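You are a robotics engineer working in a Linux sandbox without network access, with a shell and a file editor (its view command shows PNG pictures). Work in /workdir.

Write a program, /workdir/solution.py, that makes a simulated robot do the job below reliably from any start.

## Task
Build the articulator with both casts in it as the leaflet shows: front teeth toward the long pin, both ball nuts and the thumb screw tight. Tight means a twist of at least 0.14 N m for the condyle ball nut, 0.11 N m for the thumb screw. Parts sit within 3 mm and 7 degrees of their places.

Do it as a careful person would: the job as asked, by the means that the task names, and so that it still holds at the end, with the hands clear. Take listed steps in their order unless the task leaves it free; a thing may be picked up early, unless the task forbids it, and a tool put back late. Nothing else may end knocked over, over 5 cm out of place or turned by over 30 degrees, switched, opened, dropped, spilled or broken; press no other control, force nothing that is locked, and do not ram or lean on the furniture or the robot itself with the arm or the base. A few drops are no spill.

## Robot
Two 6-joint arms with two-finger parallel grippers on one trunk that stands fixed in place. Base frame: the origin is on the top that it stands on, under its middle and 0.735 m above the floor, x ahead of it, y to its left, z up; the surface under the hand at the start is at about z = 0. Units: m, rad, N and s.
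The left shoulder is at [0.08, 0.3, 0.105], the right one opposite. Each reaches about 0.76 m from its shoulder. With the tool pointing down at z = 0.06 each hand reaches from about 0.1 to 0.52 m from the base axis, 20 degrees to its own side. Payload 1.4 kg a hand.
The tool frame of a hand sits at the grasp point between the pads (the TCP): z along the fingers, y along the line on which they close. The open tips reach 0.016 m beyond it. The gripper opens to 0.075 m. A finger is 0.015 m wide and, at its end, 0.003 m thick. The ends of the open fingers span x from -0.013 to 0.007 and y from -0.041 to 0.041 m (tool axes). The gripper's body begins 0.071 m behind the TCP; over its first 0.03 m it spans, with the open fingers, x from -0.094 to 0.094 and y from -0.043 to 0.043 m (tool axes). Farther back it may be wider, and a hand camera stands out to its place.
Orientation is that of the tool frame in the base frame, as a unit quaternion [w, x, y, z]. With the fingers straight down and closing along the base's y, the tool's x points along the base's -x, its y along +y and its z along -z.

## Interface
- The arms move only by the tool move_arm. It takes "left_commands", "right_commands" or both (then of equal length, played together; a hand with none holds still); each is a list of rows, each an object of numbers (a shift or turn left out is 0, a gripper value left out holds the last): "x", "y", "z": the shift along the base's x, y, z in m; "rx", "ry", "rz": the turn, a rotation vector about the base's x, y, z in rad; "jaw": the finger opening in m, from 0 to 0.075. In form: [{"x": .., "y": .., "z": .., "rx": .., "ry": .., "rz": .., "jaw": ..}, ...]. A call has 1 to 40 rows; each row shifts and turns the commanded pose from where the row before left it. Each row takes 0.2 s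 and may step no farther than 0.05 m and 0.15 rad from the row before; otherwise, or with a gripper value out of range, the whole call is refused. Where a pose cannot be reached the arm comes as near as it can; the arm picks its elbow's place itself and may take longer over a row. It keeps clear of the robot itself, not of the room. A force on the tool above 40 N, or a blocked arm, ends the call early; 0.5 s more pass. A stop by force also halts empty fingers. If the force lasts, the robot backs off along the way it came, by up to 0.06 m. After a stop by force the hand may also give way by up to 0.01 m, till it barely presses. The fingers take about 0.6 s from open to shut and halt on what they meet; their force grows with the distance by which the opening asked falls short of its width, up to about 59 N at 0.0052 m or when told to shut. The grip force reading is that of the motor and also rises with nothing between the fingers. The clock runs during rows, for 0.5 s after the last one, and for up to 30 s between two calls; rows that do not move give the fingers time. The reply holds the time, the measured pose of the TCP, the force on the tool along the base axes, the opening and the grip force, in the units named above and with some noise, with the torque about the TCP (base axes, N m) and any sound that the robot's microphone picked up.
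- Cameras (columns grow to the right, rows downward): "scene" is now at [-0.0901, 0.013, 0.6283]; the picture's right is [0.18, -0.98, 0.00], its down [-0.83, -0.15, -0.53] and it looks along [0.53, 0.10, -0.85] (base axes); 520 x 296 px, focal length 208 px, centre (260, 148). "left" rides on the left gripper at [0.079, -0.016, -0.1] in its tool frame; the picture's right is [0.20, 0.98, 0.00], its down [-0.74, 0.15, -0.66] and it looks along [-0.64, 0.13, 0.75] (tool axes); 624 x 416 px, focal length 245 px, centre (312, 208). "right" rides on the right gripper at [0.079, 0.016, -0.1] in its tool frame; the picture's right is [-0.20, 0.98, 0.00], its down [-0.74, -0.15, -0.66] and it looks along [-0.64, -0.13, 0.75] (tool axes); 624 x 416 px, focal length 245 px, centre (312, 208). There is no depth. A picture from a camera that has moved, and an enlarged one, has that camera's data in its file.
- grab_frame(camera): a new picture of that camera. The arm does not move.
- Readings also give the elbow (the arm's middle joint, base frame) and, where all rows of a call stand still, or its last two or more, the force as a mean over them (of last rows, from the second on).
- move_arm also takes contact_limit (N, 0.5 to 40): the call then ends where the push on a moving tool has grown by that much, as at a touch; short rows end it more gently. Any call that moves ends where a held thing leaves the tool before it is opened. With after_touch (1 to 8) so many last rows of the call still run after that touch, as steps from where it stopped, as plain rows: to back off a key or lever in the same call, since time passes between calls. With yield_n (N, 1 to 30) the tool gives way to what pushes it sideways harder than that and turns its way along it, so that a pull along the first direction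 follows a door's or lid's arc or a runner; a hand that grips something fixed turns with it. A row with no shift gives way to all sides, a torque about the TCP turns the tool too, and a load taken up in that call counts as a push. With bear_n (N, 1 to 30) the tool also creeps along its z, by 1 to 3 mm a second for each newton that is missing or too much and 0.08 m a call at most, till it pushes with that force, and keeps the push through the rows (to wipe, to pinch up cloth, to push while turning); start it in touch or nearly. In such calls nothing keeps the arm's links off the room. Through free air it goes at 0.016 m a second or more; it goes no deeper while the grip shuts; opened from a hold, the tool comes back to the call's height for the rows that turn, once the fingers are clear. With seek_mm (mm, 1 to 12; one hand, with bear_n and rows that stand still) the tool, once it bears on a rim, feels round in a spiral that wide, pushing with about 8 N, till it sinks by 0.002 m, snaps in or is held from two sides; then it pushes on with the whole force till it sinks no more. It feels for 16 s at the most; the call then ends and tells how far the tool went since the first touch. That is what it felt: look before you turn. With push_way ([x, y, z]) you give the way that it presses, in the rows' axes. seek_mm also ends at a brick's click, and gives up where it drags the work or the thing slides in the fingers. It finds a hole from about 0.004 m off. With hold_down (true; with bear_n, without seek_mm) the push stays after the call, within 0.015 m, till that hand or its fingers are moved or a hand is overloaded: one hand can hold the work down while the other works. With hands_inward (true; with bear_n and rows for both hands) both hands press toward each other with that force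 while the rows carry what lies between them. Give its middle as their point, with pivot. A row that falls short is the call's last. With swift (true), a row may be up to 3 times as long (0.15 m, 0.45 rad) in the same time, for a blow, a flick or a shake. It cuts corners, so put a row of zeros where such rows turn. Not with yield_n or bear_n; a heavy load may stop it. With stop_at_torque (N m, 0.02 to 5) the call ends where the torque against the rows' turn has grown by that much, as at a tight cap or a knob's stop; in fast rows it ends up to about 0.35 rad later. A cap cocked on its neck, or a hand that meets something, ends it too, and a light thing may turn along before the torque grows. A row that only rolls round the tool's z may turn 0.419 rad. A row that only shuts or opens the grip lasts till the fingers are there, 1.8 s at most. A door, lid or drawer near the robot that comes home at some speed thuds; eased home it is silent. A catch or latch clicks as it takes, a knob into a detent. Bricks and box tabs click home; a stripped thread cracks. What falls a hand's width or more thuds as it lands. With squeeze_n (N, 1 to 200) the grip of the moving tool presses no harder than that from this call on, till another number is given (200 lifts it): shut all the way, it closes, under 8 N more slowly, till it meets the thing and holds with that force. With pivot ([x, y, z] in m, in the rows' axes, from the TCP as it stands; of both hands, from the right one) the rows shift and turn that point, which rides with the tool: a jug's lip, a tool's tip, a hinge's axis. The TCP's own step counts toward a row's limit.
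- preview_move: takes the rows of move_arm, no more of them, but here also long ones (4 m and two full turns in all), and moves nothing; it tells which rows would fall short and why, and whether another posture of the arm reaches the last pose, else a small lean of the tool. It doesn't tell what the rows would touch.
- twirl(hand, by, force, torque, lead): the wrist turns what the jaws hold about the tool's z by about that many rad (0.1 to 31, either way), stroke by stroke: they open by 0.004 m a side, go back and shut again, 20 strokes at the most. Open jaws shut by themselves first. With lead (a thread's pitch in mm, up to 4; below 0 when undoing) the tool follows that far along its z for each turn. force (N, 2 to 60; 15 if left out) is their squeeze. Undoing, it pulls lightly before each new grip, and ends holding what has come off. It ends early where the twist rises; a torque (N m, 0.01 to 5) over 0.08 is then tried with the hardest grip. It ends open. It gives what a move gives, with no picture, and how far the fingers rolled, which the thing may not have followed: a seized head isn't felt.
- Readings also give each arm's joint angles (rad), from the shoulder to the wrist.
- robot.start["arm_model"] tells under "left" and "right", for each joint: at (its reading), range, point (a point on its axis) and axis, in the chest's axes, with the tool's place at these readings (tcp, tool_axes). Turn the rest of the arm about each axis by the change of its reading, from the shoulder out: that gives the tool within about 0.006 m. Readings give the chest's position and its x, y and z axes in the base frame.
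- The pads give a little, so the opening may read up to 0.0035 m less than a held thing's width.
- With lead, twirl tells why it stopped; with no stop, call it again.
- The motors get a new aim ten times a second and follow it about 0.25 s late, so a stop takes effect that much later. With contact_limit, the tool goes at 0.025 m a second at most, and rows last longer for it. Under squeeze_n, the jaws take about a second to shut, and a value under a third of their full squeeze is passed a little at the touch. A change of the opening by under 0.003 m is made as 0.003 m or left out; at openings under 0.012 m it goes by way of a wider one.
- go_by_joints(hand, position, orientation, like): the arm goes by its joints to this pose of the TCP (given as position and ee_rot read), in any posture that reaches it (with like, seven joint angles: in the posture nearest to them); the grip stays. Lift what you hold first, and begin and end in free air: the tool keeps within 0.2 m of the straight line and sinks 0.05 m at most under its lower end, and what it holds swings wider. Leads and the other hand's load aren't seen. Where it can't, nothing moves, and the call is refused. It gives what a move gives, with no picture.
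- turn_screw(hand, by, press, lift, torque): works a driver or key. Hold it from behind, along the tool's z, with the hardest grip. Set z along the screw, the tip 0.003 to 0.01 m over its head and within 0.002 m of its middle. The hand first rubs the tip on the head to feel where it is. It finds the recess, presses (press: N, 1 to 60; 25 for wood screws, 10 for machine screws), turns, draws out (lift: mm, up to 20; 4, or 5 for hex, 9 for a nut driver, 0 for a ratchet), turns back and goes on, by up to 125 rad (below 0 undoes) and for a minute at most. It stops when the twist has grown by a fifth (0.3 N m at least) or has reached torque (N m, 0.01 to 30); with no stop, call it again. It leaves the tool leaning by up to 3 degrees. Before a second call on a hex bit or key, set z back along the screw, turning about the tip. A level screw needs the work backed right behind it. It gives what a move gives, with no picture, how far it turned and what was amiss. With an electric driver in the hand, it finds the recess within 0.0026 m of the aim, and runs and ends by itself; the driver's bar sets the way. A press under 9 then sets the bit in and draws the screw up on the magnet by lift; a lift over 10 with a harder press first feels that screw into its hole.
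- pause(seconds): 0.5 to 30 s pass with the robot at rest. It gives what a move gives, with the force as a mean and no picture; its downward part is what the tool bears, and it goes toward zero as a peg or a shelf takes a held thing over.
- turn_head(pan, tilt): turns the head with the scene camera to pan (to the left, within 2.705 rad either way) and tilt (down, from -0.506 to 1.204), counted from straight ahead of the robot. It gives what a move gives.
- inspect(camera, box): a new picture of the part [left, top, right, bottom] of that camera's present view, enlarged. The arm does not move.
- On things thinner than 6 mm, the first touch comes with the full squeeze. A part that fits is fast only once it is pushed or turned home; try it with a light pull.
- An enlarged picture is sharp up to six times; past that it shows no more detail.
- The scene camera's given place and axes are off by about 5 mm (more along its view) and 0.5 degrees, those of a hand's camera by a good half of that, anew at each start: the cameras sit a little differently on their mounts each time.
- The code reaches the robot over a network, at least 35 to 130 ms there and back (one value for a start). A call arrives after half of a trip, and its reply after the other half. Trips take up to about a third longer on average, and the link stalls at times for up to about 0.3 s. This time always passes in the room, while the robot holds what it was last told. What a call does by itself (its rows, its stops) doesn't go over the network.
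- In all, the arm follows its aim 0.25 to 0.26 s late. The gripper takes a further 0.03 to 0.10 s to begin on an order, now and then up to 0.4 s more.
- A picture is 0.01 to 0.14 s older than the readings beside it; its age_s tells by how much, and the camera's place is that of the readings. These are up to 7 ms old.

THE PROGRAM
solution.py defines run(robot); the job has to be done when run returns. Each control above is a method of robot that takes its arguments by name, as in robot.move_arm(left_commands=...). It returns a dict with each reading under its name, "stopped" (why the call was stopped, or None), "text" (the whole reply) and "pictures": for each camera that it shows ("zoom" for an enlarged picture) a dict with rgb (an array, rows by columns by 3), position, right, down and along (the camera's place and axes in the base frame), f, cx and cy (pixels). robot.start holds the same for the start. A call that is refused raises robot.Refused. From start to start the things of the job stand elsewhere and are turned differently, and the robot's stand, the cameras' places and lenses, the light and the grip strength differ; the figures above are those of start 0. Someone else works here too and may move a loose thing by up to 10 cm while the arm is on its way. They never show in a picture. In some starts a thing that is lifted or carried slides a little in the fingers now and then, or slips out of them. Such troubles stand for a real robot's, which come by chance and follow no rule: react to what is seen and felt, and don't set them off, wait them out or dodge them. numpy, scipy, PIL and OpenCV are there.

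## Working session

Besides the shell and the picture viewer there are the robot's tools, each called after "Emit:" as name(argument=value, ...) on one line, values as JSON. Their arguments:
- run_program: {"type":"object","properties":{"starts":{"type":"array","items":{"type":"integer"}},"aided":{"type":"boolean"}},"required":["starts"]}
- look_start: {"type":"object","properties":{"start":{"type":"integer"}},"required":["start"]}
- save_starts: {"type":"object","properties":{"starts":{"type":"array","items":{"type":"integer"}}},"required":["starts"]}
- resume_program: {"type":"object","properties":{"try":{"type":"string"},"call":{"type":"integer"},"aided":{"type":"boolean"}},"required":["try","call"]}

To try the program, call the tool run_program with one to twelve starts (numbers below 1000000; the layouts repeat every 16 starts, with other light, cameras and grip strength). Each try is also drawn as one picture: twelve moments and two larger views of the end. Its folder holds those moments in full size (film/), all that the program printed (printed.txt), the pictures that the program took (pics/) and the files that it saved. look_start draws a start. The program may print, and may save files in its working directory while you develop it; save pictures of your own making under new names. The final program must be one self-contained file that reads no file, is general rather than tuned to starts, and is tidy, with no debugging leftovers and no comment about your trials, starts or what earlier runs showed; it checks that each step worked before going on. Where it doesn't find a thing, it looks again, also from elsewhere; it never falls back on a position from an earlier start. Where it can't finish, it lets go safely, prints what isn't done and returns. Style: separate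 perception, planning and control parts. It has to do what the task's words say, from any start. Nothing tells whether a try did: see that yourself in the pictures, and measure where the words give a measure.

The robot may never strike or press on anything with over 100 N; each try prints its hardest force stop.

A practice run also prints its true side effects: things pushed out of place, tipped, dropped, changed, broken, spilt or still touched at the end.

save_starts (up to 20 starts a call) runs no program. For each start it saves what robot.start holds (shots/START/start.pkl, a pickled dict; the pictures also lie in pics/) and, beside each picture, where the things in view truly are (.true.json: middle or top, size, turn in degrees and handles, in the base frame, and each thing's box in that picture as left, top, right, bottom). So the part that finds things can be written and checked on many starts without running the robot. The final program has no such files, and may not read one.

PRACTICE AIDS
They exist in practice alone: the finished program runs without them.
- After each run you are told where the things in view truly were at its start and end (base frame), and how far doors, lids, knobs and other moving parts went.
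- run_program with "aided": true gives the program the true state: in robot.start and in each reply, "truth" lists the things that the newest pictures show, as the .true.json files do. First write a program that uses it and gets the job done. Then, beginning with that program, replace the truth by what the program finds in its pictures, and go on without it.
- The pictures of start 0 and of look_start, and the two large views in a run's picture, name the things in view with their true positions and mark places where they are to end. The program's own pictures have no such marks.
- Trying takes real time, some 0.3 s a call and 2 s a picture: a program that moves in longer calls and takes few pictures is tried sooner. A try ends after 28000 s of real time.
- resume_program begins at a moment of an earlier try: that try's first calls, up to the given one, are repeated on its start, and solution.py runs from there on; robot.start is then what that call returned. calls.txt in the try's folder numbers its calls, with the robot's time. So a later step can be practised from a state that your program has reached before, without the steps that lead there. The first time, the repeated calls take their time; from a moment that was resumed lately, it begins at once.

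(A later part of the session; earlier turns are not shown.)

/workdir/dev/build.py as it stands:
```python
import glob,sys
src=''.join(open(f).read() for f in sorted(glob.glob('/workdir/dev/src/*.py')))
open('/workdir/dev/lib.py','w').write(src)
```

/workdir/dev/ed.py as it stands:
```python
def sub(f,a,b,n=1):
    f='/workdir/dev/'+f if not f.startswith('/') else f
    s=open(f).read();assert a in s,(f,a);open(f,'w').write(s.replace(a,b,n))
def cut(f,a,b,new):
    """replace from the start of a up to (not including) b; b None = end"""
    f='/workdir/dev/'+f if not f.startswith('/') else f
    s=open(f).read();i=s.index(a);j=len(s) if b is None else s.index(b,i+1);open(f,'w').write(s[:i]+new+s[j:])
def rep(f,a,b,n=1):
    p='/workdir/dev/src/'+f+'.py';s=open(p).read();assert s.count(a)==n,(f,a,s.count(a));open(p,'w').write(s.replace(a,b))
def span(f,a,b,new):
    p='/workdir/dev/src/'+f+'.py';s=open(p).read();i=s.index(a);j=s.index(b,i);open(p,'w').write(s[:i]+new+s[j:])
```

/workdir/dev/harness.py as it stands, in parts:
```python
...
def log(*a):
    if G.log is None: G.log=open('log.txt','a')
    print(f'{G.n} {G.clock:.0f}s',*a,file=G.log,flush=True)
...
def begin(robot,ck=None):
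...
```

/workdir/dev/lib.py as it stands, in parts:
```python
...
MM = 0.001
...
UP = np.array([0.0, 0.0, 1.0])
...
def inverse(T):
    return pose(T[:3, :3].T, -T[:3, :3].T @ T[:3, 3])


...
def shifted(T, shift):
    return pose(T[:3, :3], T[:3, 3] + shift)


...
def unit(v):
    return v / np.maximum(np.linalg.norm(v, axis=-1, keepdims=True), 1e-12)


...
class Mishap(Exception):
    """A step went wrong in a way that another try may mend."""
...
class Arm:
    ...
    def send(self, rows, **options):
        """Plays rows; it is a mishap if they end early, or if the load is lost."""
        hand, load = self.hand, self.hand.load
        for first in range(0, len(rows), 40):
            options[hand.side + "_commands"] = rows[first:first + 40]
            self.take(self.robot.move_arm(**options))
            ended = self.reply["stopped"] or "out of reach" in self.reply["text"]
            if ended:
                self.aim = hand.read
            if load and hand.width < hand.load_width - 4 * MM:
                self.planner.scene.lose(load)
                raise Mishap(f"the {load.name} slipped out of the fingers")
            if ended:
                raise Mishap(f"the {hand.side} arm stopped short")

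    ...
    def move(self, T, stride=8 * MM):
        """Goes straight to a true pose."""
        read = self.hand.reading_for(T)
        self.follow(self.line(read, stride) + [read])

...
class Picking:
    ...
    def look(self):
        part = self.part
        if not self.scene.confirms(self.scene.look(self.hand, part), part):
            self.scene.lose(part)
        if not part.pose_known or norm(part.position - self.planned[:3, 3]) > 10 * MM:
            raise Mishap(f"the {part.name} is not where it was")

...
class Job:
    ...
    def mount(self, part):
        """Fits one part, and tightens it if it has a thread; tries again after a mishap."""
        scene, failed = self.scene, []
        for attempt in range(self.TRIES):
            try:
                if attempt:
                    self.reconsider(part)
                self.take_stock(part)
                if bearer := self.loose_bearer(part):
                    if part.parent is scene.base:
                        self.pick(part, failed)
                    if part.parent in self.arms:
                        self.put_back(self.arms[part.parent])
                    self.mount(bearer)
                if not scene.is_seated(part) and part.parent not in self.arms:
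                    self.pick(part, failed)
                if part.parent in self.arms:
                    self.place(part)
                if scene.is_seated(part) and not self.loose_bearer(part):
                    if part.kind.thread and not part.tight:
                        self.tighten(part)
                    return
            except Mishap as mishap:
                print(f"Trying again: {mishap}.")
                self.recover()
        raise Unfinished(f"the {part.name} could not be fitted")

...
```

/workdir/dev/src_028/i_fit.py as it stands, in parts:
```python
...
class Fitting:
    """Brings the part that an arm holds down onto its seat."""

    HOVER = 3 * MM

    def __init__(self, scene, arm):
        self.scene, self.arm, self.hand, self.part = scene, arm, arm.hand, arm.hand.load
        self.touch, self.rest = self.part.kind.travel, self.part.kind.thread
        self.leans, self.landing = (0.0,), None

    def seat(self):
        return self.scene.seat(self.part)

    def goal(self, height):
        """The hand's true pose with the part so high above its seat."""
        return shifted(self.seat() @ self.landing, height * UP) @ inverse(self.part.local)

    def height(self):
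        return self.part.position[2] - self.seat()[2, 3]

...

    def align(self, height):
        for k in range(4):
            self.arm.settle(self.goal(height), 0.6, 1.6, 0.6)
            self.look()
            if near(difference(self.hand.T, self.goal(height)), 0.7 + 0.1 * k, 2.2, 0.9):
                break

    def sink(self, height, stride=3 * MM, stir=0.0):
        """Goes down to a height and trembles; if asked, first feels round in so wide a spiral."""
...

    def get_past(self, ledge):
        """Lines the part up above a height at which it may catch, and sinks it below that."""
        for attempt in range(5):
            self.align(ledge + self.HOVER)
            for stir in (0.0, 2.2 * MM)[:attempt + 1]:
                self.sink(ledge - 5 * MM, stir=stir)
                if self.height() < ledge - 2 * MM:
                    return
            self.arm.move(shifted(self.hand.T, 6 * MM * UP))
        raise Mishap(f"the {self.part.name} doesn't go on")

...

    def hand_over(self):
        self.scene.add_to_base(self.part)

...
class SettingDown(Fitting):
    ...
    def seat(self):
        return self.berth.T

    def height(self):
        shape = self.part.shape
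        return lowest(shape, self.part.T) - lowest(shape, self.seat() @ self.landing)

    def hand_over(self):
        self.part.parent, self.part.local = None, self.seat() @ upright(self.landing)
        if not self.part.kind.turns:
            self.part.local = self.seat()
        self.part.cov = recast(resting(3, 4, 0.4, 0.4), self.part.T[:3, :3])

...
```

```bash
cd /workdir/dev; cat ovs.py; python3 ovs.py 2 029_start80:54:12 029_start80:111:12 029_start80:214:12; cat src/d_tracker.py
```

```text
"""ovs.py out run:n[:tile] ... : sheet of overlay tiles (1=hand zoom, 2=scene zoom)"""
import sys,cv2,numpy as np
sys.path.insert(0,'/workdir/dev')
from sheet import sheet
ims=[];lab=[]
for a in sys.argv[2:]:
    r,n,*t=a.split(':');im=cv2.imread(f'/workdir/runs/{r}/ov/{int(n):04d}.jpg')[...,::-1]
    for k in (t[0] if t else '12'):
        k=int(k)
        if im.shape[1]>624*k: ims.append(im[:,624*k:624*k+624]);lab.append(f'   {r[-2:]}:{n}')
sheet(ims,'/tmp/o.jpg',int(sys.argv[1]),1.0,lab)


# =============================================================================================
# Perception
# =============================================================================================

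class Body:
    """A rigid thing with an uncertain pose in its parent's frame (the robot's base if none).

    The covariance is that of a twist along the body's own axes.
    """

    def __init__(self, name, shape=None, local=None, cov=None, parent=None):
        self.name, self.shape, self.parent = name, shape, parent
        self.local = np.eye(4) if local is None else local
        self.cov = cov

    @property
    def T(self):
        return self.local if self.parent is None else self.parent.T @ self.local

    @property
    def position(self):
        return self.T[:3, 3]

    def lineage(self):
        return [self] + (self.parent.lineage() if self.parent else [])

    def attach(self, parent):
        T = self.T
        self.parent = parent
        self.local = T if parent is None else inverse(parent.T) @ T


class Camera(Body):
    """A body whose axes are a picture's right, down and along.  Its housing hides nothing."""

    def __init__(self, local, cov, parent, housing=()):
        super().__init__("camera", None, local, cov, parent)
        self.housing = housing


def ramp(x, low, high):
    return np.clip((x - low) / (high - low), 0, 1)


class View:
    """One picture, and the camera that took it."""

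    def __init__(self, picture, camera):
        self.camera = camera
        self.f = picture["f"]
        self.centre = np.array([picture["cx"], picture["cy"]]) - 0.5
        self.rgb = np.ascontiguousarray(picture["rgb"][..., :3])
        self.size = np.array(self.rgb.shape[1::-1])
        smooth = cv2.GaussianBlur(self.rgb.astype(np.float32), (0, 0), 0.8)
        red, green, blue = cv2.split(np.log(smooth + 20))
        chroma = [cv2.GaussianBlur(c, (0, 0), 0.8) for c in (red - green, blue - green)]
        self.tones = cv2.merge([0.3 * red + 0.5 * green + 0.2 * blue] + chroma)
        self._maps = {}

    def project(self, points):
        p = apply(inverse(self.camera.T), points)
        return p[..., :2] / np.maximum(p[..., 2:], 1e-4) * self.f + self.centre, p[..., 2]

    def on_level(self, pixels, z):
        """Where the rays through these pixels meet the level plane at height z."""
        T = self.camera.T
        flat = (np.atleast_2d(pixels) - self.centre) / self.f
        rays = np.c_[flat, np.ones(len(flat))] @ T[:3, :3].T
        return T[:3, 3] + rays * ((z - T[2, 3]) / rays[:, 2])[:, None]

    def inside(self, pixels, border=0.0):
        return ((pixels >= border) & (pixels <= self.size - 1 - border)).all(-1)

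    def colour_map(self, colour):
        """How well each pixel fits a colour, from 0 to 1, after taking out the camera's cast."""
        if colour not in self._maps:
            light, warm, cool = cv2.split(self.tones)
            sample = self.tones[::6, ::6].reshape(-1, 3)
            grey = sample[(np.abs(sample[:, 1:]) < 0.2).all(1)]
            usual = np.median(grey if len(grey) > 50 else sample, axis=0)
            warm = warm - np.clip(usual[1], -0.12, 0.1)
            cool = cool - np.clip(usual[2], -0.1, 0.1)
            light = light - usual[0]
            plain = ramp(np.hypot(warm, cool), 0.3, 0.18)
            rule = {
                "none": lambda: 0 * light,
                "blue": lambda: ramp(cool - warm, 0.25, 0.5),
                "gold": lambda: ramp(-cool, 0.15, 0.3) * ramp(warm, 0.4, 0.3),
                "pink": lambda: ramp(warm, 0.15, 0.3) * ramp(cool, -0.12, -0.03),
                "orange": lambda: ramp(warm, 0.25, 0.4) * ramp(-cool, 0.1, 0.22),
                "green": lambda: ramp(-warm, 0.07, 0.16) * ramp(cool, 0.08, 0.0),
                "hollow": lambda: ramp(cv2.blur(light, (15, 15)) - light, 0.05, 0.3),
                "dark": lambda: ramp(-light, 0.05, 0.4) * plain,
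                "white": lambda: ramp(light, 0.2, 0.5) * plain}
            self._maps[colour] = rule[colour]().astype(np.float32)
        return self._maps[colour]

    def edge_map(self, scale):
        """Edge strength times the cosine and sine of twice its direction, on a coarser grid."""
        if scale not in self._maps:
            tones = self.tones
            if scale > 1:
                tones = cv2.GaussianBlur(tones, (0, 0), 0.45 * scale)[::scale, ::scale]
            gx, gy = (cv2.Sobel(tones, cv2.CV_32F, *d) / 8 for d in ((1, 0), (0, 1)))
            xx, yy, xy = (gx * gx).sum(2), (gy * gy).sum(2), (gx * gy).sum(2)
            strength = np.sqrt(xx + yy) + 1e-9
            field = cv2.merge([xx - yy, 2 * xy]) / (strength * (strength + 0.05))[..., None]
            self._maps[scale] = cv2.GaussianBlur(field, (0, 0), 0.8)
        return self._maps[scale]


def hidden(eye, points, bodies, owner=None, solid=None):
    """Which of the points cannot be seen from the eye, since one of the bodies is in the way."""
    out = np.zeros(len(points), bool)
    way = unit(eye - points)
    ends = points + 1.6 * MM * way
    for body in bodies:
        back = inverse(body.T)
        start, stop, ray = apply(back, eye), apply(back, ends), way @ back[:3, :3].T
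        grow = -0.3 * MM if body is owner else 0.6 * MM
        for planes, middle, radius, own in body.shape.blocks:
            along = ray @ (middle - start)
            near = ((middle - start) ** 2).sum() - along ** 2 < (radius + grow) ** 2
            if body is owner:
                near &= solid != own
            near = np.flatnonzero(near & ~out)
            a = planes[:, :3] @ start + planes[:, 3] - grow
            if not len(near) or a.max() < 0:
                continue
            b = stop[near] @ planes[:, :3].T + planes[:, 3] - grow
            with np.errstate(divide="ignore", invalid="ignore"):
                cut = a / (a - b)
            enter = np.where(a > 0, np.where(b > 0, 2.0, cut), 0.0).max(1)
            leave = np.where((a <= 0) & (b > 0), cut, 1.0).min(1)
            out[near[enter < leave]] = True
    return out


class Trace:
    """The edge points of one body that one view should show, and what was found near them."""

    PIXELS_APART = 3.0
    MOST = 320
    CANDIDATES = 3

    def __init__(self, view, body, screens, border=3.0):
        self.view, self.body = view, body
        shape, T = body.shape, body.T
        eye = view.camera.position
        sight = unit(apply(inverse(T), eye) - shape.points)
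        facing1, facing2 = (shape.normal1 * sight).sum(1), (shape.normal2 * sight).sum(1)
        outline = (facing1 > 0) != (facing2 > 0)
        index = np.flatnonzero(outline | (shape.crease & (facing1 > 0.1) & (facing2 > 0.1)))
        points = apply(T, shape.points[index])
        pixels, depth = view.project(points)
        keep = view.inside(pixels, border) & (depth > 0.02)
        index, points, pixels, depth = index[keep], points[keep], pixels[keep], depth[keep]
        tangent = shape.tangent[index] @ T[:3, :3].T
        along = (view.project(points + MM * tangent)[0] - pixels) / MM
        extent = np.linalg.norm(along, axis=1) * shape.length[index]
        apart = max(self.PIXELS_APART, extent.sum() / self.MOST)
        pick = np.flatnonzero(np.diff(np.floor(np.r_[0, np.cumsum(extent)] / apart)) > 0)
        self.in_frame = len(pick)
        screens = [b for b in screens if b not in view.camera.housing] if len(pick) else []
        pick = pick[~hidden(eye, points[pick], screens, body, shape.solid[index[pick]])]
        self.index, self.pixels, self.depth = index[pick], pixels[pick], depth[pick]
        self.extent = np.maximum(extent[pick], apart)
        self.outline = outline[self.index]
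        # The normal in the picture points out of the body, or off the upper of two faces.
        normal = unit(along[pick])[:, ::-1] * [1, -1]
        n1, n2 = shape.normal1[self.index], shape.normal2[self.index]
        down = np.cross(shape.tangent[self.index], n1)
        down *= np.sign((down * n2).sum(1))[:, None]
        outward = np.where(self.outline[:, None], n1 + n2, down) @ T[:3, :3].T
        side = view.project(points[pick] + 0.2 * MM * outward)[0] - self.pixels
        self.normal = normal * np.where((normal * side).sum(1) < 0, -1, 1)[:, None]
        self.per_mm = view.f * MM / np.maximum(self.depth, 1e-3)

    def __len__(self):
        return len(self.index)

    def search(self, reach):
        """Finds the clearest edges within so many pixels across each expected one."""
        reach = int(math.ceil(reach)) + 2
        across = np.arange(-reach, reach + 0.1, 0.5)
        tangent = self.normal[:, ::-1] * [1, -1]
        grid = self.pixels[:, None] + across[None, :, None] * self.normal[:, None]
        rows = []
        for aside in (-1.6, 0.0, 1.6):
            at = (grid + aside * tangent[:, None]).astype(np.float32)
            rows.append(cv2.remap(self.view.tones, at, None, cv2.INTER_CUBIC,
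                                  borderMode=cv2.BORDER_REPLICATE))
        tones = sum(rows) / 3
        linear = np.exp(tones[..., :1] + np.concatenate([0 * tones[..., :1], tones[..., 1:]], 2))
        slope = (linear[:, 4:] - linear[:, :-4]) / 2
        level = cv2.blur(linear, (13, 1))[:, 2:-2]
        change = slope / level
        change[..., 1:] -= change[..., :1]
        strength = np.linalg.norm(change, axis=2)
        sharp = strength * level[..., 0]
        left, mid, right = sharp[:, :-2], sharp[:, 1:-1], sharp[:, 2:]
        peak = np.where((mid > left) & (mid >= right), strength[:, 1:-1], 0)
        # A top face is lit better than the side under it or the hole in it.
        brighter = change[:, 1:-1, 0] > 0
        shaded = self.body.shape.shaded[self.index] & ~self.outline
        peak = np.where(brighter & shaded[:, None], 0.3 * peak, peak)
        best = np.argsort(-peak, axis=1)[:, :self.CANDIDATES]
        left, mid, right, peak = (np.take_along_axis(a, best, 1) for a in (left, mid, right, peak))
        fine = 0.5 * (left - right) / np.minimum(left - 2 * mid + right, -1e-9)
        self.offsets = across[3:-3][best] + 0.5 * np.clip(fine, -1, 1)
        self.clarity = ramp(peak, 0.012, 0.05) * ramp(peak / (peak[:, :1] + 1e-9), 0.08, 0.5)

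    def residuals(self, width):
        """Distance in pixels to the likeliest edge found, and the trust in it."""
        pixels = self.view.project(apply(self.body.T, self.body.shape.points[self.index]))[0]
        away = self.offsets - ((pixels - self.pixels) * self.normal).sum(1)[:, None]
        likely = self.clarity * np.exp(-0.5 * (away / np.reshape(width, (-1, 1))) ** 2)
        total = likely.sum(1)
        return (likely * away).sum(1) / (total + 1e-9), total / (total + 0.15)

    def tolerance(self):
        return np.hypot(0.7, 0.3 * self.per_mm)

    def support(self):
        """How well each point lies on an edge of the picture, from 0 to 1."""
        return np.minimum(1.0, self.residuals(self.tolerance())[1] / 0.8)

    def colour_fit(self):
        """Points just inside the outline, and the colours that they should have."""
        colour = self.body.shape.colour[self.index]
        inset = np.clip(1.5 * self.per_mm, 1.5, 6)[:, None] * self.normal
        inset[colour == COLOURS.index("hollow")] *= -1.5
        return self.pixels - inset, self.pixels + inset, colour

    def hue(self):
        """For each point of a coloured solid, how well the picture shows that colour there."""
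        inner, _, colour = self.colour_fit()
        last = COLOURS.index("dark" if stands(self.body.T) else "hollow")
        x, y = np.clip(np.round(inner).astype(int), 0, self.view.size - 1).T
        return np.array([self.view.colour_map(COLOURS[c])[row, column]
                         for c, row, column in zip(colour, y, x) if 0 < c < last])

    def shift_scores(self, reach, scale):
        """How well the whole trace fits at each shift within reach: the scores and the shifts."""
        n = int(math.ceil(reach / scale))
        pick = slice(None, None, max(1, len(self) // 100))
        span = np.arange(-n, n + 1)

        def windows(image, pixels):
            x, y = np.round(pixels / scale).astype(int).T
            rows = np.clip(y[:, None] + span, 0, image.shape[0] - 1)
            columns = np.clip(x[:, None] + span, 0, image.shape[1] - 1)
            return image[rows[:, :, None], columns[:, None, :]]

        nx, ny = self.normal[pick].T
        double = np.c_[nx * nx - ny * ny, 2 * nx * ny].astype(np.float32)
        edges = windows(self.view.edge_map(scale), self.pixels[pick])
        score = np.einsum("pijk,pk->ij", edges, double) / len(nx)
        inner, outer, colour = (a[pick] for a in self.colour_fit())
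        colours = np.unique(colour[colour > 0])
        for c in colours:
            image = self.view.colour_map(COLOURS[c])[::scale, ::scale]
            own = colour == c
            fit = windows(image, inner[own]).sum(0)
            fit -= 0.7 * windows(image, outer[own & self.outline[pick]]).sum(0)
            score += 0.3 * fit / (max(3, own.sum()) * len(colours))
        return score, np.stack(np.meshgrid(span, span), -1) * scale


class Fit:
    """Brings the poses of the free bodies, cameras among them, into accord with some views."""

    def __init__(self, views, targets, screens, free):
        self.views, self.targets, self.screens = views, targets, screens
        self.free = list(dict.fromkeys(free))
        self.prior = [(b.local.copy(), np.linalg.inv(b.cov)) for b in self.free]
        self.cov = np.zeros((6 * len(self.free),) * 2)
        for k, body in enumerate(self.free):
            self.cov[6 * k:6 * k + 6, 6 * k:6 * k + 6] = body.cov
        self.traces, self.fitted = [], []

    def trace_all(self):
        traces = [Trace(v, b, self.screens) for v in self.views for b in self.targets]
        self.traces = [t for t in traces if len(t) >= 6]

    def jacobian(self, view, body, points, directions):
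        """How far the points go along these directions in the picture, per twist of each body."""
        T = view.camera.T
        p = apply(inverse(T), points)
        depthwise = -(directions * p[:, :2]).sum(1) / p[:, 2]
        pull = (np.c_[directions, depthwise] * (view.f / p[:, 2:])) @ T[:3, :3].T
        J = np.zeros((len(points), len(self.cov)))
        for sign, lineage in ((1, body.lineage()), (-1, view.camera.lineage())):
            for link in lineage:
                if link in self.free:
                    L = link.T
                    force = pull @ L[:3, :3]
                    k = 6 * self.free.index(link)
                    J[:, k:k + 6] += sign * np.c_[force, np.cross(apply(inverse(L), points), force)]
        return J

    def solve(self, equations):
        """One Gauss-Newton step for (jacobian, residual, weight) triples and the priors."""
        H, g = np.zeros_like(self.cov), np.zeros(len(self.cov))
        for k, (body, (local, information)) in enumerate(zip(self.free, self.prior)):
            H[6 * k:6 * k + 6, 6 * k:6 * k + 6] = information
            g[6 * k:6 * k + 6] = -information @ twist_of(inverse(local) @ body.local)
        for J, residual, weight in equations:
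            H += J.T @ (J * weight[:, None])
            g += J.T @ (residual * weight)
        self.cov = np.linalg.inv(H)
        for body, twist in zip(self.free, (self.cov @ g).reshape(-1, 6)):
            body.local = body.local @ step(twist)

    def middle_of(self, trace):
        point = trace.body.shape.points[trace.index].mean(0)
        J = self.jacobian(trace.view, trace.body, apply(trace.body.T, [point, point]), np.eye(2))
        return point, J

    def coarse(self):
        """Slides each body's whole trace over its picture, the clearest first, and follows it."""
        self.trace_all()
        found = []
        for trace in self.traces:
            point, J = self.middle_of(trace)
            doubt = J @ self.cov @ J.T + 4 * np.eye(2)
            reach = min(3.5 * math.sqrt(np.linalg.eigvalsh(doubt)[1]), 130)
            if len(trace) >= 15 and reach > 7:
                scale = 1 if reach <= 12 else 2 if reach <= 30 else 4
                pixel = trace.view.project(apply(trace.body.T, point))[0]
                found.append((trace, point, pixel, *trace.shift_scores(reach, scale)))
        taken = []
        while found:
            options = []
            for trace, point, pixel, score, shifts in found:
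                J = self.middle_of(trace)[1]
                now = trace.view.project(apply(trace.body.T, point))[0] - pixel
                doubt = J @ self.cov @ J.T + (9 + trace.per_mm.mean() ** 2) * np.eye(2)
                away = shifts - now
                odds = np.einsum("ijk,kl,ijl->ij", away, np.linalg.inv(doubt), away)
                merit = score * math.sqrt(min(len(trace), 150)) - 0.12 * odds
                best = np.unravel_index(np.argmax(merit), merit.shape)
                options.append((merit[best], shifts[best]))
            k = int(np.argmax([o[0] for o in options]))
            if options[k][0] < 1.0:
                break
            trace, point, pixel = found.pop(k)[:3]
            taken.append((trace, point, pixel + options[k][1]))
            for _ in range(2):
                self.solve([(self.middle_of(t)[1], goal - t.view.project(apply(t.body.T, p))[0],
                             np.full(2, 1 / (4 + t.per_mm.mean() ** 2))) for t, p, goal in taken])

    def equations(self, trace, width):
        body, tolerance = trace.body, np.maximum(width, trace.tolerance())
        residual, trust = trace.residuals(tolerance)
        J = self.jacobian(trace.view, body, apply(body.T, body.shape.points[trace.index]),
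                          trace.normal)
        if body in self.free:
            # A match that is coarser than what is known of a body may not move it.
            own = J[:, 6 * self.free.index(body):][:, :6]
            own *= 2 * math.sqrt(((own @ body.cov) * own).sum(1).max()) > tolerance.mean()
        # Neighbouring points err alike: a stretch of some millimetres counts as one measurement.
        share = np.minimum(1.0, trace.extent / np.maximum(4 * trace.per_mm, 8))
        variance = 0.3 ** 2 + (0.15 * trace.per_mm) ** 2 + (0.3 * width) ** 2
        return J, residual, trust * share * body.shape.weight[trace.index] / variance

    def fine(self):
        """Follows ever nearer edges; in a view that was fitted before, only the nearest."""
        for reach, widths in ((9, (5, 3.5, 2.5)), (5, (2.5, 1.5, 1)), (3, (1, 0, 0))):
            self.trace_all()
            for trace in self.traces:
                trace.search(3 if trace.view in self.fitted else reach)
            for width in widths:
                self.solve([self.equations(t, min(width, 1) if t.view in self.fitted else width)
                            for t in self.traces])
        self.fitted = list(self.views)
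        return self

    def run(self):
        self.coarse()
        self.coarse()
        return self.fine()

    def support(self, body):
        """The share of the body's expected edge points that were found, and their number."""
        values = [t.support() for t in self.traces if t.body is body]
        values = np.concatenate(values) if values else np.zeros(0)
        return (float(values.mean()) if len(values) else 0.0), len(values)

    def evidence(self, body):
        """The support for a body's pose; a crease that doesn't show tells little against it."""
        found, expected = 0.0, 5.0
        for trace in (t for t in self.traces if t.body is body):
            support = trace.support()
            telling = np.where(trace.outline, 1, 0.3 + 0.7 * support)
            weight = body.shape.weight[trace.index] * telling
            found, expected = found + weight @ support, expected + weight.sum()
        return found / expected

    def agreement(self, body):
        """The support for a body, lowered where the pictures lack its colour, and the count."""
        share, count = self.support(body)
        hue = np.concatenate([t.hue() for t in self.traces if t.body is body] + [[]])
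        return share * (ramp(hue.mean(), -0.3, 0.5) if len(hue) > 4 else 1.0), count

    def cov_of(self, body):
        k = 6 * self.free.index(body)
        return self.cov[k:k + 6, k:k + 6]

    def before(self, body):
        return self.prior[self.free.index(body)][0]

    def restart(self, body):
        """Takes a body's present pose and covariance as what was known beforehand."""
        self.prior[self.free.index(body)] = (body.local.copy(), np.linalg.inv(body.cov))

    def undo(self):
        for body, (local, _) in zip(self.free, self.prior):
            body.local = local.copy()
```

View /tmp/o.jpg

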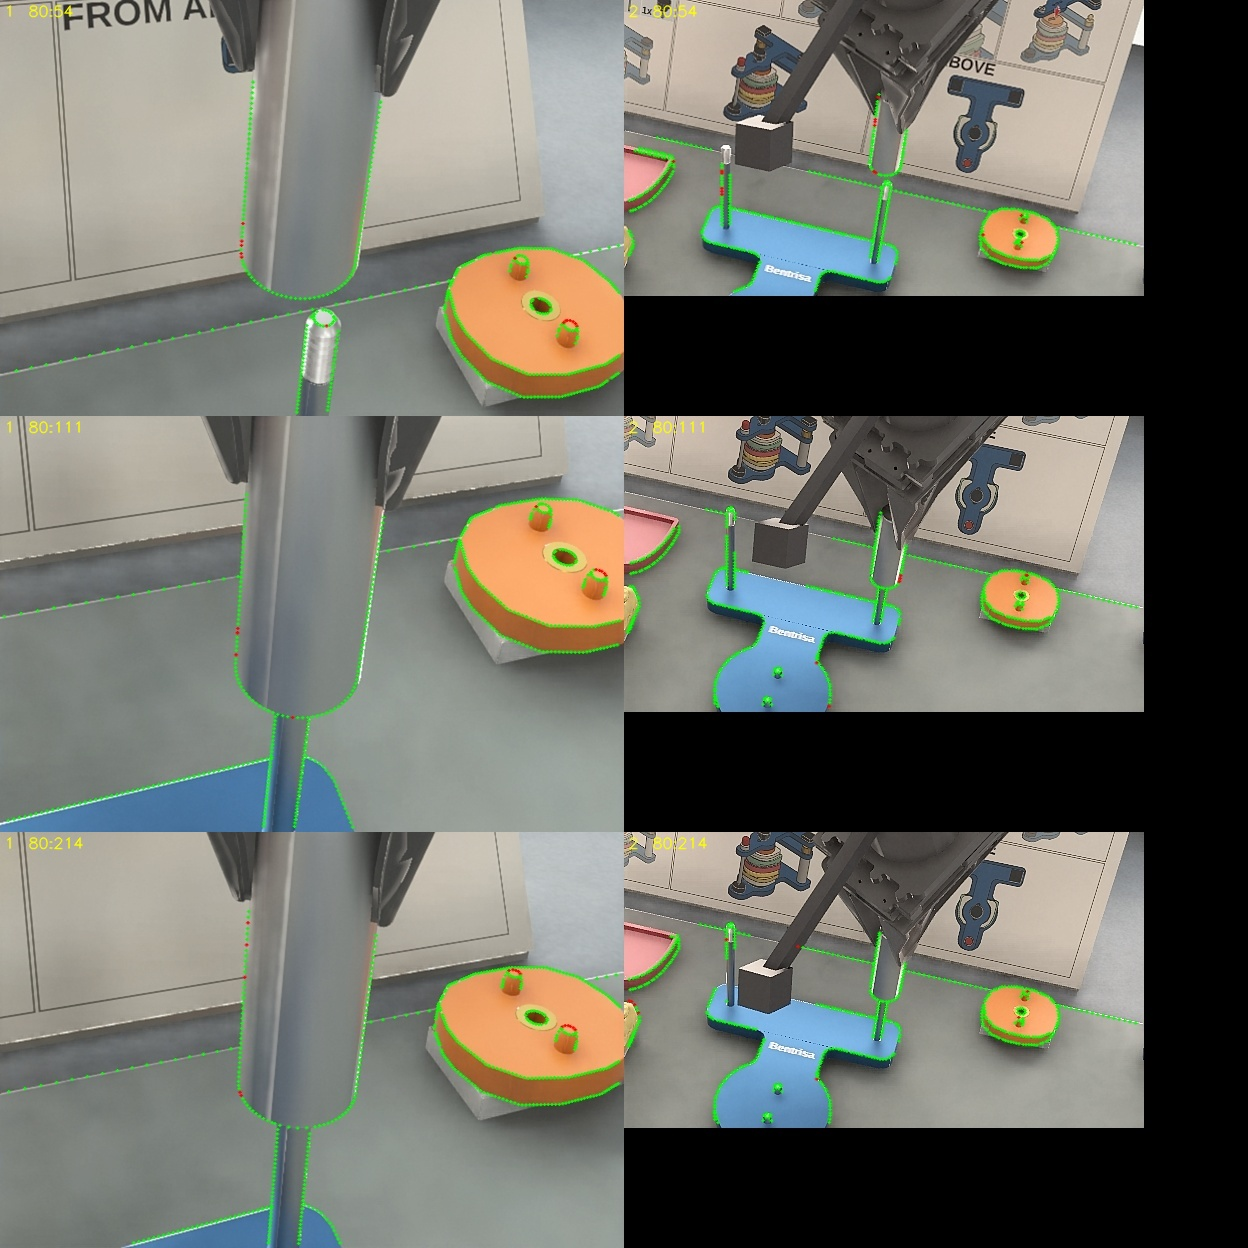

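```bash
cd /workdir/runs; for d in 0[12]*; do [ -f $d/log.txt ] || continue; grep -h "!! " $d/log.txt | grep -v "mounted\|not done: 0" | cut -d' ' -f1,4- | sed "s/Trying again: //; s/^/$d /" ; done | cut -c1-110 | awk '{k=$1; if(k!=p){printf "\n%s: ",k}; p=k; $1=""; printf "%s;",$0}' | sed 's/ out of the fingers//g; s/the //g; s/is not where it was/moved/g' | cut -c1-420
```

```text
019_start33:  572 right arm stopped short.; 818 incisal table doesn't go on.; 1424 not done: 3 ['upper cast', 'upper plate'];
019_start34:  119 pillar slipped.; 630 right arm stopped short.; 672 incisal table lies badly in fingers.; 674 incisal table lies badly in fingers.; 676 incisal table lies badly in fingers.; 678 incisal table lies badly in fingers.; 680 incisal table lies badly in fingers.; 682 incisal table lies badly in fingers.; 684 incisal table lies badly in fingers.; 686 Stopped: incisal table could not be fitted; 687 not done:
019_start36:  204 cross bar moved.; 928 upper cast doesn't go on.; 1066 upper cast doesn't go on.; 1199 upper cast doesn't go on.; 1279 upper cast doesn't sit right.; 1703 not done: 2 ['upper cast', 'upper plate'];
019_start37:  869 upper cast doesn't go on.; 1007 upper cast doesn't go on.; 1145 upper cast doesn't go on.; 1364 upper plate doesn't go on.; 1809 not done: 1 ['upper cast'];
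019_start43:  680 incisal table doesn't go on.; 694 left arm has no free way.; 696 left arm has no free way.; 698 left arm has no free way.; 700 left arm has no free way.; 702 left arm has no free way.; 704 left arm has no free way.; 706 left arm has no free way.; 708 Stopped: incisal table could not be fitted; 710 not done: 9 ['incisal table', 'lower plate'];
019_start47:  183 ball nut moved.;
022_start48:  396 TEST DROP ball nut; 437 ball nut doesn't sit right.; 446 ball nut moved.; 451 ball nut moved.; 477 ball nut moved.; 502 ball nut lies badly in fingers.; 550 ball nut lies badly in fingers.; 606 ball nut lies badly in fingers.; 649 ball nut lies badly in fingers.; 696 ball nut lies badly in fingers.; 741 ball nut lies badly in fingers.; 779 Stopped: ball nut could not be fitted; 782 not done: 10 ['ba
022_start49:  566 TEST DROP incisal table; 571 incisal table slipped.; 721 TEST DROP wax bite; 725 wax bite slipped.;
022_start51:  939 TEST DROP incisal pin; 943 incisal pin slipped.;
022_start52:  961 TEST DROP thumb screw; 965 thumb screw slipped.; 1131 thumb screw moved.; 1188 thumb screw doesn't sit right.; 1194 thumb screw moved.; 1196 Stopped: no hand can bring thumb screw to its place; 1199 not done: 1 ['thumb screw'];
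022_start54:  204 cross bar slipped.; 1008 TEST DROP thumb screw; 1012 thumb screw slipped.;
022_start56:  924 TEST DROP upper arm; 928 upper arm slipped.; 1002 TEST DROP incisal pin; 1006 incisal pin slipped.;
022_start57:  163 cross bar slipped.; 217 ball nut moved.; 811 TEST DROP upper cast; 815 upper cast slipped.; 875 TEST DROP upper plate; 879 upper plate slipped.; 1322 not done: 1 ['incisal pin'];
022_start59:  55 pillar slipped.; 869 lower cast slipped.;
022_start60:  707 wax bite moved.;
022_start62:  467 ball nut is not down and tight.;
023_start63:  217 TEST DROP ball nut; 223 ball nut slipped.;
023_start64:  420 ball nut moved.; 441 TEST DROP ball nut; 447 ball nut slipped.;
023_start65:  1036 TEST DROP thumb screw; 1041 thumb screw slipped.; 1105 left arm stopped short.; 1176 right arm stopped short.; 1295 right arm stopped short.; 1333 right arm stopped short.; 1336 right arm stopped short.; 1339 right arm stopped short.; 1342 right arm stopped short.; 1345 right arm stopped short.; 1347 Stopped: thumb screw could not be fitted; 1350 not done: 1 ['thumb screw'];
023_start66:  367 ball nut moved.; 992 TEST DROP thumb screw; 997 thumb screw slipped.;
023_start67:  849 TEST DROP incisal pin; 854 incisal pin slipped.; 869 incisal pin moved.; 879 incisal pin moved.; 889 right arm stopped short.; 899 right arm stopped short.; 909 right arm stopped short.; 919 right arm stopped short.; 929 right arm stopped short.; 940 right arm stopped short.; 955 right arm stopped short.; 957 Stopped: incisal pin could not be fitted; 960 not done: 2 ['incisal pin', 'thumb screw'];
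023_start68:  109 TEST DROP pillar; 114 pillar slipped.; 271 ball nut moved.; 766 TEST DROP lower plate; 771 lower plate slipped.; 849 Stopped: lower plate was not found; 852 not done: 8 ['lower plate', 'lower cast'];
023_start69:  765 lower cast moved.; 832 TEST DROP wax bite; 837 wax bite slipped.; 899 TEST DROP upper cast; 904 upper cast slipped.; 1045 TEST DROP upper arm; 1050 upper arm slipped.;
023_start70:  156 TEST DROP cross bar; 161 cross bar slipped.; 179 cross bar slipped.; 650 TEST DROP incisal table; 655 incisal table slipped.; 1056 TEST DROP thumb screw; 1062 thumb screw slipped.; 1113 articulator moved.;
023_start71:  728 wax bite moved.; 871 upper cast doesn't sit right.;
023_start73:  205 pillar doesn't go on.;
023_start74:  735 wax bite moved.;
027_start67:  883 incisal pin moved.; 1193 incisal pin moved.; 1531 incisal pin moved.;
029_start76:  48 pillar slipped.;
029_start80:  137 left arm stopped short.;
```

```bash
cd /workdir/dev; python3 - <<'E'
from ed import *
rep('i_fit','''    HOVER = 3 * MM
''','''    HOVER, STIR = 3 * MM, 2.2 * MM
    RANGE_ERRORS = np.array([0, 0, -2, 2, -3.5, 3.5]) * MM
''')
rep('i_fit','''        self.leans, self.landing = (0.0,), None
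''','''        self.leans, self.landing, self.offset = (0.0,), None, np.zeros(3)
''')
rep('i_fit','''        return shifted(self.seat() @ self.landing, height * UP) @ inverse(self.part.local)
''','''        T = shifted(self.seat() @ self.landing, height * UP + self.offset)
        return T @ inverse(self.part.local)
''')
rep('i_fit','''    def align(self, height):
        for k in range(4):
''','''    def align(self, height):
        """Lines the part up at a height; once it has entered, it is not forced over and over."""
        for k in range(4 if height > self.touch else 1):
''')
span('i_fit','    def get_past(self, ledge):','    def hand_over(self):\n        self.scene.add','''    def passes(self, ledge, stir):
        self.sink(ledge - 5 * MM, stir=stir)
        return self.height() < ledge - 2 * MM

    def get_past(self, ledge):
        """Lines the part up above a height at which it may catch, and sinks it below that.

        The camera may misjudge how far off a slender part is: later tries aim nearer and farther.
        """
        sight = unit((self.part.position - self.hand.camera.position) * [1, 1, 0])
        for attempt, error in enumerate(self.RANGE_ERRORS):
            self.offset = (0.3 if self.part.kind.turns else 1.0) * error * sight
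            self.align(ledge + self.HOVER)
            if any(self.passes(ledge, stir) for stir in (0.0, self.STIR)[:attempt + 1]):
                return
            self.arm.move(shifted(self.hand.T, 6 * MM * UP))
        raise Mishap(f"the {self.part.name} doesn't go on")

    def lower(self):
        self.get_past(self.touch)
        while (before := self.height()) > self.rest + 16 * MM:
            aim = max(self.rest + 6 * MM, before - 22 * MM)
            self.sink(aim, 5 * MM)
            if (ledge := self.height()) > aim + 7 * MM:
                if not any(self.passes(ledge, size * self.STIR) for size in (1.0, 1.6)):
                    self.get_past(ledge)
        for deeper, stir in ((2 * MM, 0.0), (5 * MM, 1.5 * MM)):
            if self.height() > self.rest + 0.7 * MM + stir:
                self.sink(self.rest - deeper, stir=stir)
        if self.height() > self.rest + 3.5 * MM:
            self.get_past(self.height())
            self.sink(self.rest - 2 * MM)

''')
E
sed -n '/def align/,/def release/p' src/i_fit.py; python3 build.py; cat >> harness.py <<'E'

def go(robot,ck,*idx):
    J,_=begin(robot,ck)
    try:
        for i in idx: J.mount(J.scene.parts[i]);lib.print('mounted',i)
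    except Exception:
        log(traceback.format_exc()[-1500:]);print(traceback.format_exc()[-300:])
E
./sol.sh "go(robot,'/workdir/runs/029_start80/ck/0050.pkl',0)"
```

```text
    def align(self, height):
        """Lines the part up at a height; once it has entered, it is not forced over and over."""
        for k in range(4 if height > self.touch else 1):
            self.arm.settle(self.goal(height), 0.6, 1.6, 0.6)
            self.look()
            if near(difference(self.hand.T, self.goal(height)), 0.7 + 0.1 * k, 2.2, 0.9):
                break

    def sink(self, height, stride=3 * MM, stir=0.0):
        """Goes down to a height and trembles; if asked, first feels round in so wide a spiral."""
        goal = self.goal(height)
        read = self.hand.reading_for(goal)
        astray = np.clip((self.hand.T - goal)[:3, 3] * [1, 1, 0], -stir, stir)
        spiral = [shifted(read, stir * (1 - k / 24) * rot_z(k * math.pi / 4)[0] - astray)
                  for k in range(24) if stir]
        self.arm.follow(self.arm.line(read, stride) + spiral + self.arm.shaking(read))
        self.look()

    def passes(self, ledge, stir):
        self.sink(ledge - 5 * MM, stir=stir)
        return self.height() < ledge - 2 * MM

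    def get_past(self, ledge):
        """Lines the part up above a height at which it may catch, and sinks it below that.

        The camera may misjudge how far off a slender part is: later tries aim nearer and farther.
        """
        sight = unit((self.part.position - self.hand.camera.position) * [1, 1, 0])
        for attempt, error in enumerate(self.RANGE_ERRORS):
            self.offset = (0.3 if self.part.kind.turns else 1.0) * error * sight
            self.align(ledge + self.HOVER)
            if any(self.passes(ledge, stir) for stir in (0.0, self.STIR)[:attempt + 1]):
                return
            self.arm.move(shifted(self.hand.T, 6 * MM * UP))
        raise Mishap(f"the {self.part.name} doesn't go on")

    def lower(self):
        self.get_past(self.touch)
        while (before := self.height()) > self.rest + 16 * MM:
            aim = max(self.rest + 6 * MM, before - 22 * MM)
            self.sink(aim, 5 * MM)
            if (ledge := self.height()) > aim + 7 * MM:
                if not any(self.passes(ledge, size * self.STIR) for size in (1.0, 1.6)):
                    self.get_past(ledge)
        for deeper, stir in ((2 * MM, 0.0), (5 * MM, 1.5 * MM)):
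            if self.height() > self.rest + 0.7 * MM + stir:
                self.sink(self.rest - deeper, stir=stir)
        if self.height() > self.rest + 3.5 * MM:
            self.get_past(self.height())
            self.sink(self.rest - 2 * MM)

    def hand_over(self):
        self.scene.add_to_base(self.part)

    def release(self):
```

```bash
cd /workdir/dev; python3 - <<'E'
from ed import *
rep('i_fit','''        for attempt, error in enumerate(self.RANGE_ERRORS):
            self.offset = (0.3 if self.part.kind.turns else 1.0) * error * sight
            self.align(ledge + self.HOVER)
            if any(self.passes(ledge, stir) for stir in (0.0, self.STIR)[:attempt + 1]):
                return
''','''        for attempt, error in enumerate(self.RANGE_ERRORS * (0.3 if self.part.kind.turns else 1)):
            self.offset = error * sight
            self.align(ledge + self.HOVER)
            if any(self.passes(ledge, stir) for stir in (0.0, self.STIR)[:attempt + 1]):
                seen = (self.part.T - self.seat() @ self.landing)[:3, 3] @ sight
                self.offset = np.clip(seen, -abs(error), abs(error)) * sight
                return
''')
E
python3 build.py
```

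```text
(no output)
```

Emit:
resume_program(try="029_start80", call=50)

```text
start 80: the program ran to its end; ended at 118 s after 47 calls; force stops 0; side effects: none; picture: runs/030_start80/film.png
truly, at the start (base frame, m): pillar middle [0.317, 0.446, 0.038], turned -96.0 degrees; pillar middle [0.311, 0.391, 0.038], turned -96.0 degrees; cross bar middle [0.494, 0.353, 0.021], turned -96.0 degrees; incisal table middle [0.246, -0.17, 0.014], turned -96.0 degrees; lower mounting plate middle [0.305, 0.321, 0.015], turned -96.0 degrees; lower cast middle [0.383, 0.223, 0.025], turned -96.0 degrees; wax bite middle [0.473, 0.215, 0.014], turned -96.0 degrees; upper cast middle [0.288, 0.222, 0.029], turned -96.0 degrees; upper mounting plate middle [0.468, -0.087, 0.021], turned -96.0 degrees; upper arm middle [0.378, -0.239, 0.025], turned -96.0 degrees; incisal pin middle [0.236, -0.281, 0.064], turned -96.0 degrees; condyle ball nut middle [0.405, 0.422, 0.023], turned -96.0 degrees; condyle ball nut middle [0.4, 0.367, 0.023], turned -96.0 degrees; thumb screw middle [0.24, -0.23, 0.038], turned -96.0 degrees; articulator base middle [0.361, 0.074, 0.055], turned -96.0 degrees; articulator work board middle [0.366, 0.074, 0.019], turned -96.0 degrees
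truly, at the end (base frame, m): pillar middle [0.425, 0.013, 0.052], turned -150.0 degrees; cross bar middle [0.494, 0.353, 0.021], turned -96.0 degrees; incisal table middle [0.246, -0.17, 0.014], turned -96.0 degrees; lower mounting plate middle [0.305, 0.321, 0.015], turned -96.0 degrees; lower cast middle [0.383, 0.223, 0.025], turned -96.0 degrees; wax bite middle [0.473, 0.215, 0.014], turned -96.0 degrees; upper cast middle [0.288, 0.222, 0.029], turned -96.0 degrees; upper mounting plate middle [0.468, -0.087, 0.021], turned -96.0 degrees; upper arm middle [0.378, -0.239, 0.025], turned -96.0 degrees; incisal pin middle [0.236, -0.281, 0.064], turned -96.0 degrees; thumb screw middle [0.24, -0.23, 0.038], turned -96.0 degrees; articulator base middle [0.361, 0.074, 0.055], turned -96.0 degrees; articulator work board middle [0.366, 0.074, 0.019], turned -96.0 degrees; leaflet middle [0.635, 0.067, 0.133], turned -96.0 degrees
97 mounted 0
```

```bash
cd /workdir/runs; cat 030_start80/log.txt | cut -d' ' -f1,3- | sed 's/  */ /g' | cut -c1-150; grep -h -A3 "checkpoint place pillar" 02[2-9]*/log.txt | grep "look l 3" | sed 's/.*load//' | cut -c1-22 | sort -k3 -t' ' -r | tr '\n' ';'
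```

```text
50 == checkpoint place pillar
51 m l=24 [1.4 1.4 -.4 .3 .4 .2] F [-4 3 -4] T -0.02 w 18.2 34 
54 look l 3 0.96 [2.1 1.5 -1.4] load 0.94/220 mv 0.1,0.8 seat [3.3 4.2 91.9 .3 .5 .0] 
55 m l=11 [-1.3 -.8 -3.3 .1 .2 -.1] F [3 -2 2] T -0.02 w 18.2 35 
56 m l=10 [-.1 -.0 1.6 .1 -.1 -.1] F [2 -2 1] T 0.0 w 18.2 35 
59 look l 3 0.96 [-.1 -.4 -.3] load 0.92/215 mv 0.2,0.2 seat [.1 -.3 84.1 -.1 .2 .0] 
60 m l=12 [.0 -.3 -1.6 .0 .1 -.1] F [3 -3 1] T 0.0 w 18.2 35 
63 look l 3 0.97 [.3 .4 -.2] load 0.93/214 mv 0.3,0.4 seat [.3 .7 72.9 .1 .5 .0] 
64 m l=14 [-.4 .0 13.9 -.9 -1.1 .1] F [-2 2 2] T 0.03 w 18.2 34 
67 look l 3 0.97 [.3 .7 .7] load 0.92/208 mv 0.7,0.5 seat [.5 .2 66.4 -.8 -.7 .0] 
68 m l=37 [.2 .4 4.7 -.4 -.4 -.0] F [2 -1 2] T 0.01 w 18.2 34 
71 look l 3 0.97 [-.4 -.3 -.2] load 0.94/208 mv 0.2,0.1 seat [.3 -.2 66.5 -.4 -.3 .0] 
72 m l=34 [-1.3 .5 1.9 -.3 -.2 .0] F [-2 2 -2] T -0.01 w 17.8 34 
75 look l 3 0.97 [-.1 -.2 -.0] load 0.94/224 mv 2.3,0.3 seat [-1.2 .4 61.6 -.1 -.1 .0] 
76 m l=13 [-.6 .3 1.8 -.1 .0 .1] F [-2 2 -1] T -0.03 w 17.8 33 
79 look l 3 0.97 [.2 .4 -.0] load 0.93/220 mv 0.4,0.5 seat [-.0 .6 41.5 .3 .4 .0] 
80 m l=14 [-.0 .2 .4 -.2 .1 .1] F [-0 0 -1] T 0.02 w 17.8 33 
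83 look l 3 0.97 [-.2 .8 -.2] load 0.87/214 mv 0.2,0.4 seat [-.1 .5 20.0 .1 .4 .0] base [1.1 .8 .0]
84 m l=12 [-.6 -.1 2.5 -.2 -.1 -.0] F [-0 0 -0] T -0.02 w 17.8 33 
87 look l 3 0.96 [.1 .5 .0] load 0.95/204 mv 0.3,0.5 seat [.2 -.1 8.5 -.0 -.1 .0] base [1.1 .9 .0]
88 m l=12 [.2 .5 2.6 .0 -.1 .2] F [-2 2 -1] T -0.01 w 17.8 33 
91 look l 3 0.96 [-.3 -.6 -.1] load 0.97/201 mv 0.3,0.7 seat [-.2 -.1 .9 .3 .4 .0] base [1.3 1.1 .1]
92 m l=1 [-.1 .3 1.5 -.1 -.0 .0] F [4 -4 -1] T 0.03 w 17.8 33 
93 m l=2 [.1 .3 1.1 -.1 .1 .0] F [-1 0 -1] T 0.02 w 28.0 0 
94 m l=8 [1.0 .7 .2 -.1 -.2 .1] F [0 0 -1] T 0.02 w 28.0 0 
97 look l 3 0.96 [-.7 -1.0 -.1] base [1.3 .9 -.0]
97 confirm pillar 0.95/342
97 == after place pillar [-.2 -.2 .7 -.1 .4 .0]
97 !! mounted 0
 0.91/228 mv 3.6,4.0 s; 0.97/218 mv 3.3,1.2 s; 0.98/225 mv 1.3,1.3 s; 0.98/225 mv 1.2,1.0 s; 0.96/216 mv 1.1,1.1 s; 0.99/234 mv 1.1,0.9 s; 0.98/223 mv 1.0,1.6 s; 0.97/295 mv 1.0,0.8 s; 0.97/219 mv 0.9,0.4 s; 0.98/228 mv 0.8,2.1 s; 0.95/223 mv 0.8,2.1 s; 0.96/211 mv 0.8,1.4 s; 0.98/209 mv 0.8,0.9 s; 0.96/229 mv 0.8,0.9 s; 0.99/226 mv 0.8,0.7 s; 0.97/222 mv 0.7,1.2 s; 0.99/223 mv 0.7,0.8 s; 0.95/217 mv 0.7,0.8 s; 0.95/213 mv 0.6,0.4 s; 0.98/215 mv 0.6,0.1 s; 0.99/222 mv 0.5,0.8 s; 0.98/224 mv 0.5,0.8 s; 0.98/218 mv 0.5,0.7 s; 0.91/213 mv 0.5,0.2 s; 0.99/223 mv 0.4,0.8 s; 0.94/217 mv 0.4,0.8 s; 0.98/217 mv 0.4,0.7 s; 0.95/227 mv 0.4,0.7 s; 0.98/225 mv 0.4,0.6 s; 0.99/225 mv 0.4,0.5 s; 0.96/215 mv 0.4,0.4 s; 0.94/264 mv 0.3,0.9 s; 0.97/229 mv 0.3,0.5 s; 0.97/220 mv 0.3,0.5 s; 0.97/210 mv 0.3,0.5 s; 0.96/223 mv 0.3,0.4 s; 0.97/222 mv 0.3,0.2 s; 0.92/215 mv 0.2,1.0 s; 0.97/219 mv 0.2,0.8 s; 0.98/224 mv 0.2,0.7 s; 0.98/214 mv 0.2,0.7 s; 0.97/217 mv 0.2,0.6 s; 0.97/231 mv 0.2,0.5 s; 0.96/222 mv 0.2,0.5 s; 0.97/218 mv 0.2,0.4 s; 0.97/210 mv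 0.2,0.3 s; 0.93/226 mv 0.2,0.2 s; 0.98/222 mv 0.2,0.1 s; 0.99/211 mv 0.1,0.7 s; 0.97/232 mv 0.1,0.7 s; 0.95/224 mv 0.1,0.5 s; 0.97/228 mv 0.1,0.4 s; 0.96/214 mv 0.1,0.4 s; 0.96/219 mv 0.1,0.3 s; 0.96/220 mv 0.1,0.2 s; 0.97/217 mv 0.1,0.1 s;
```

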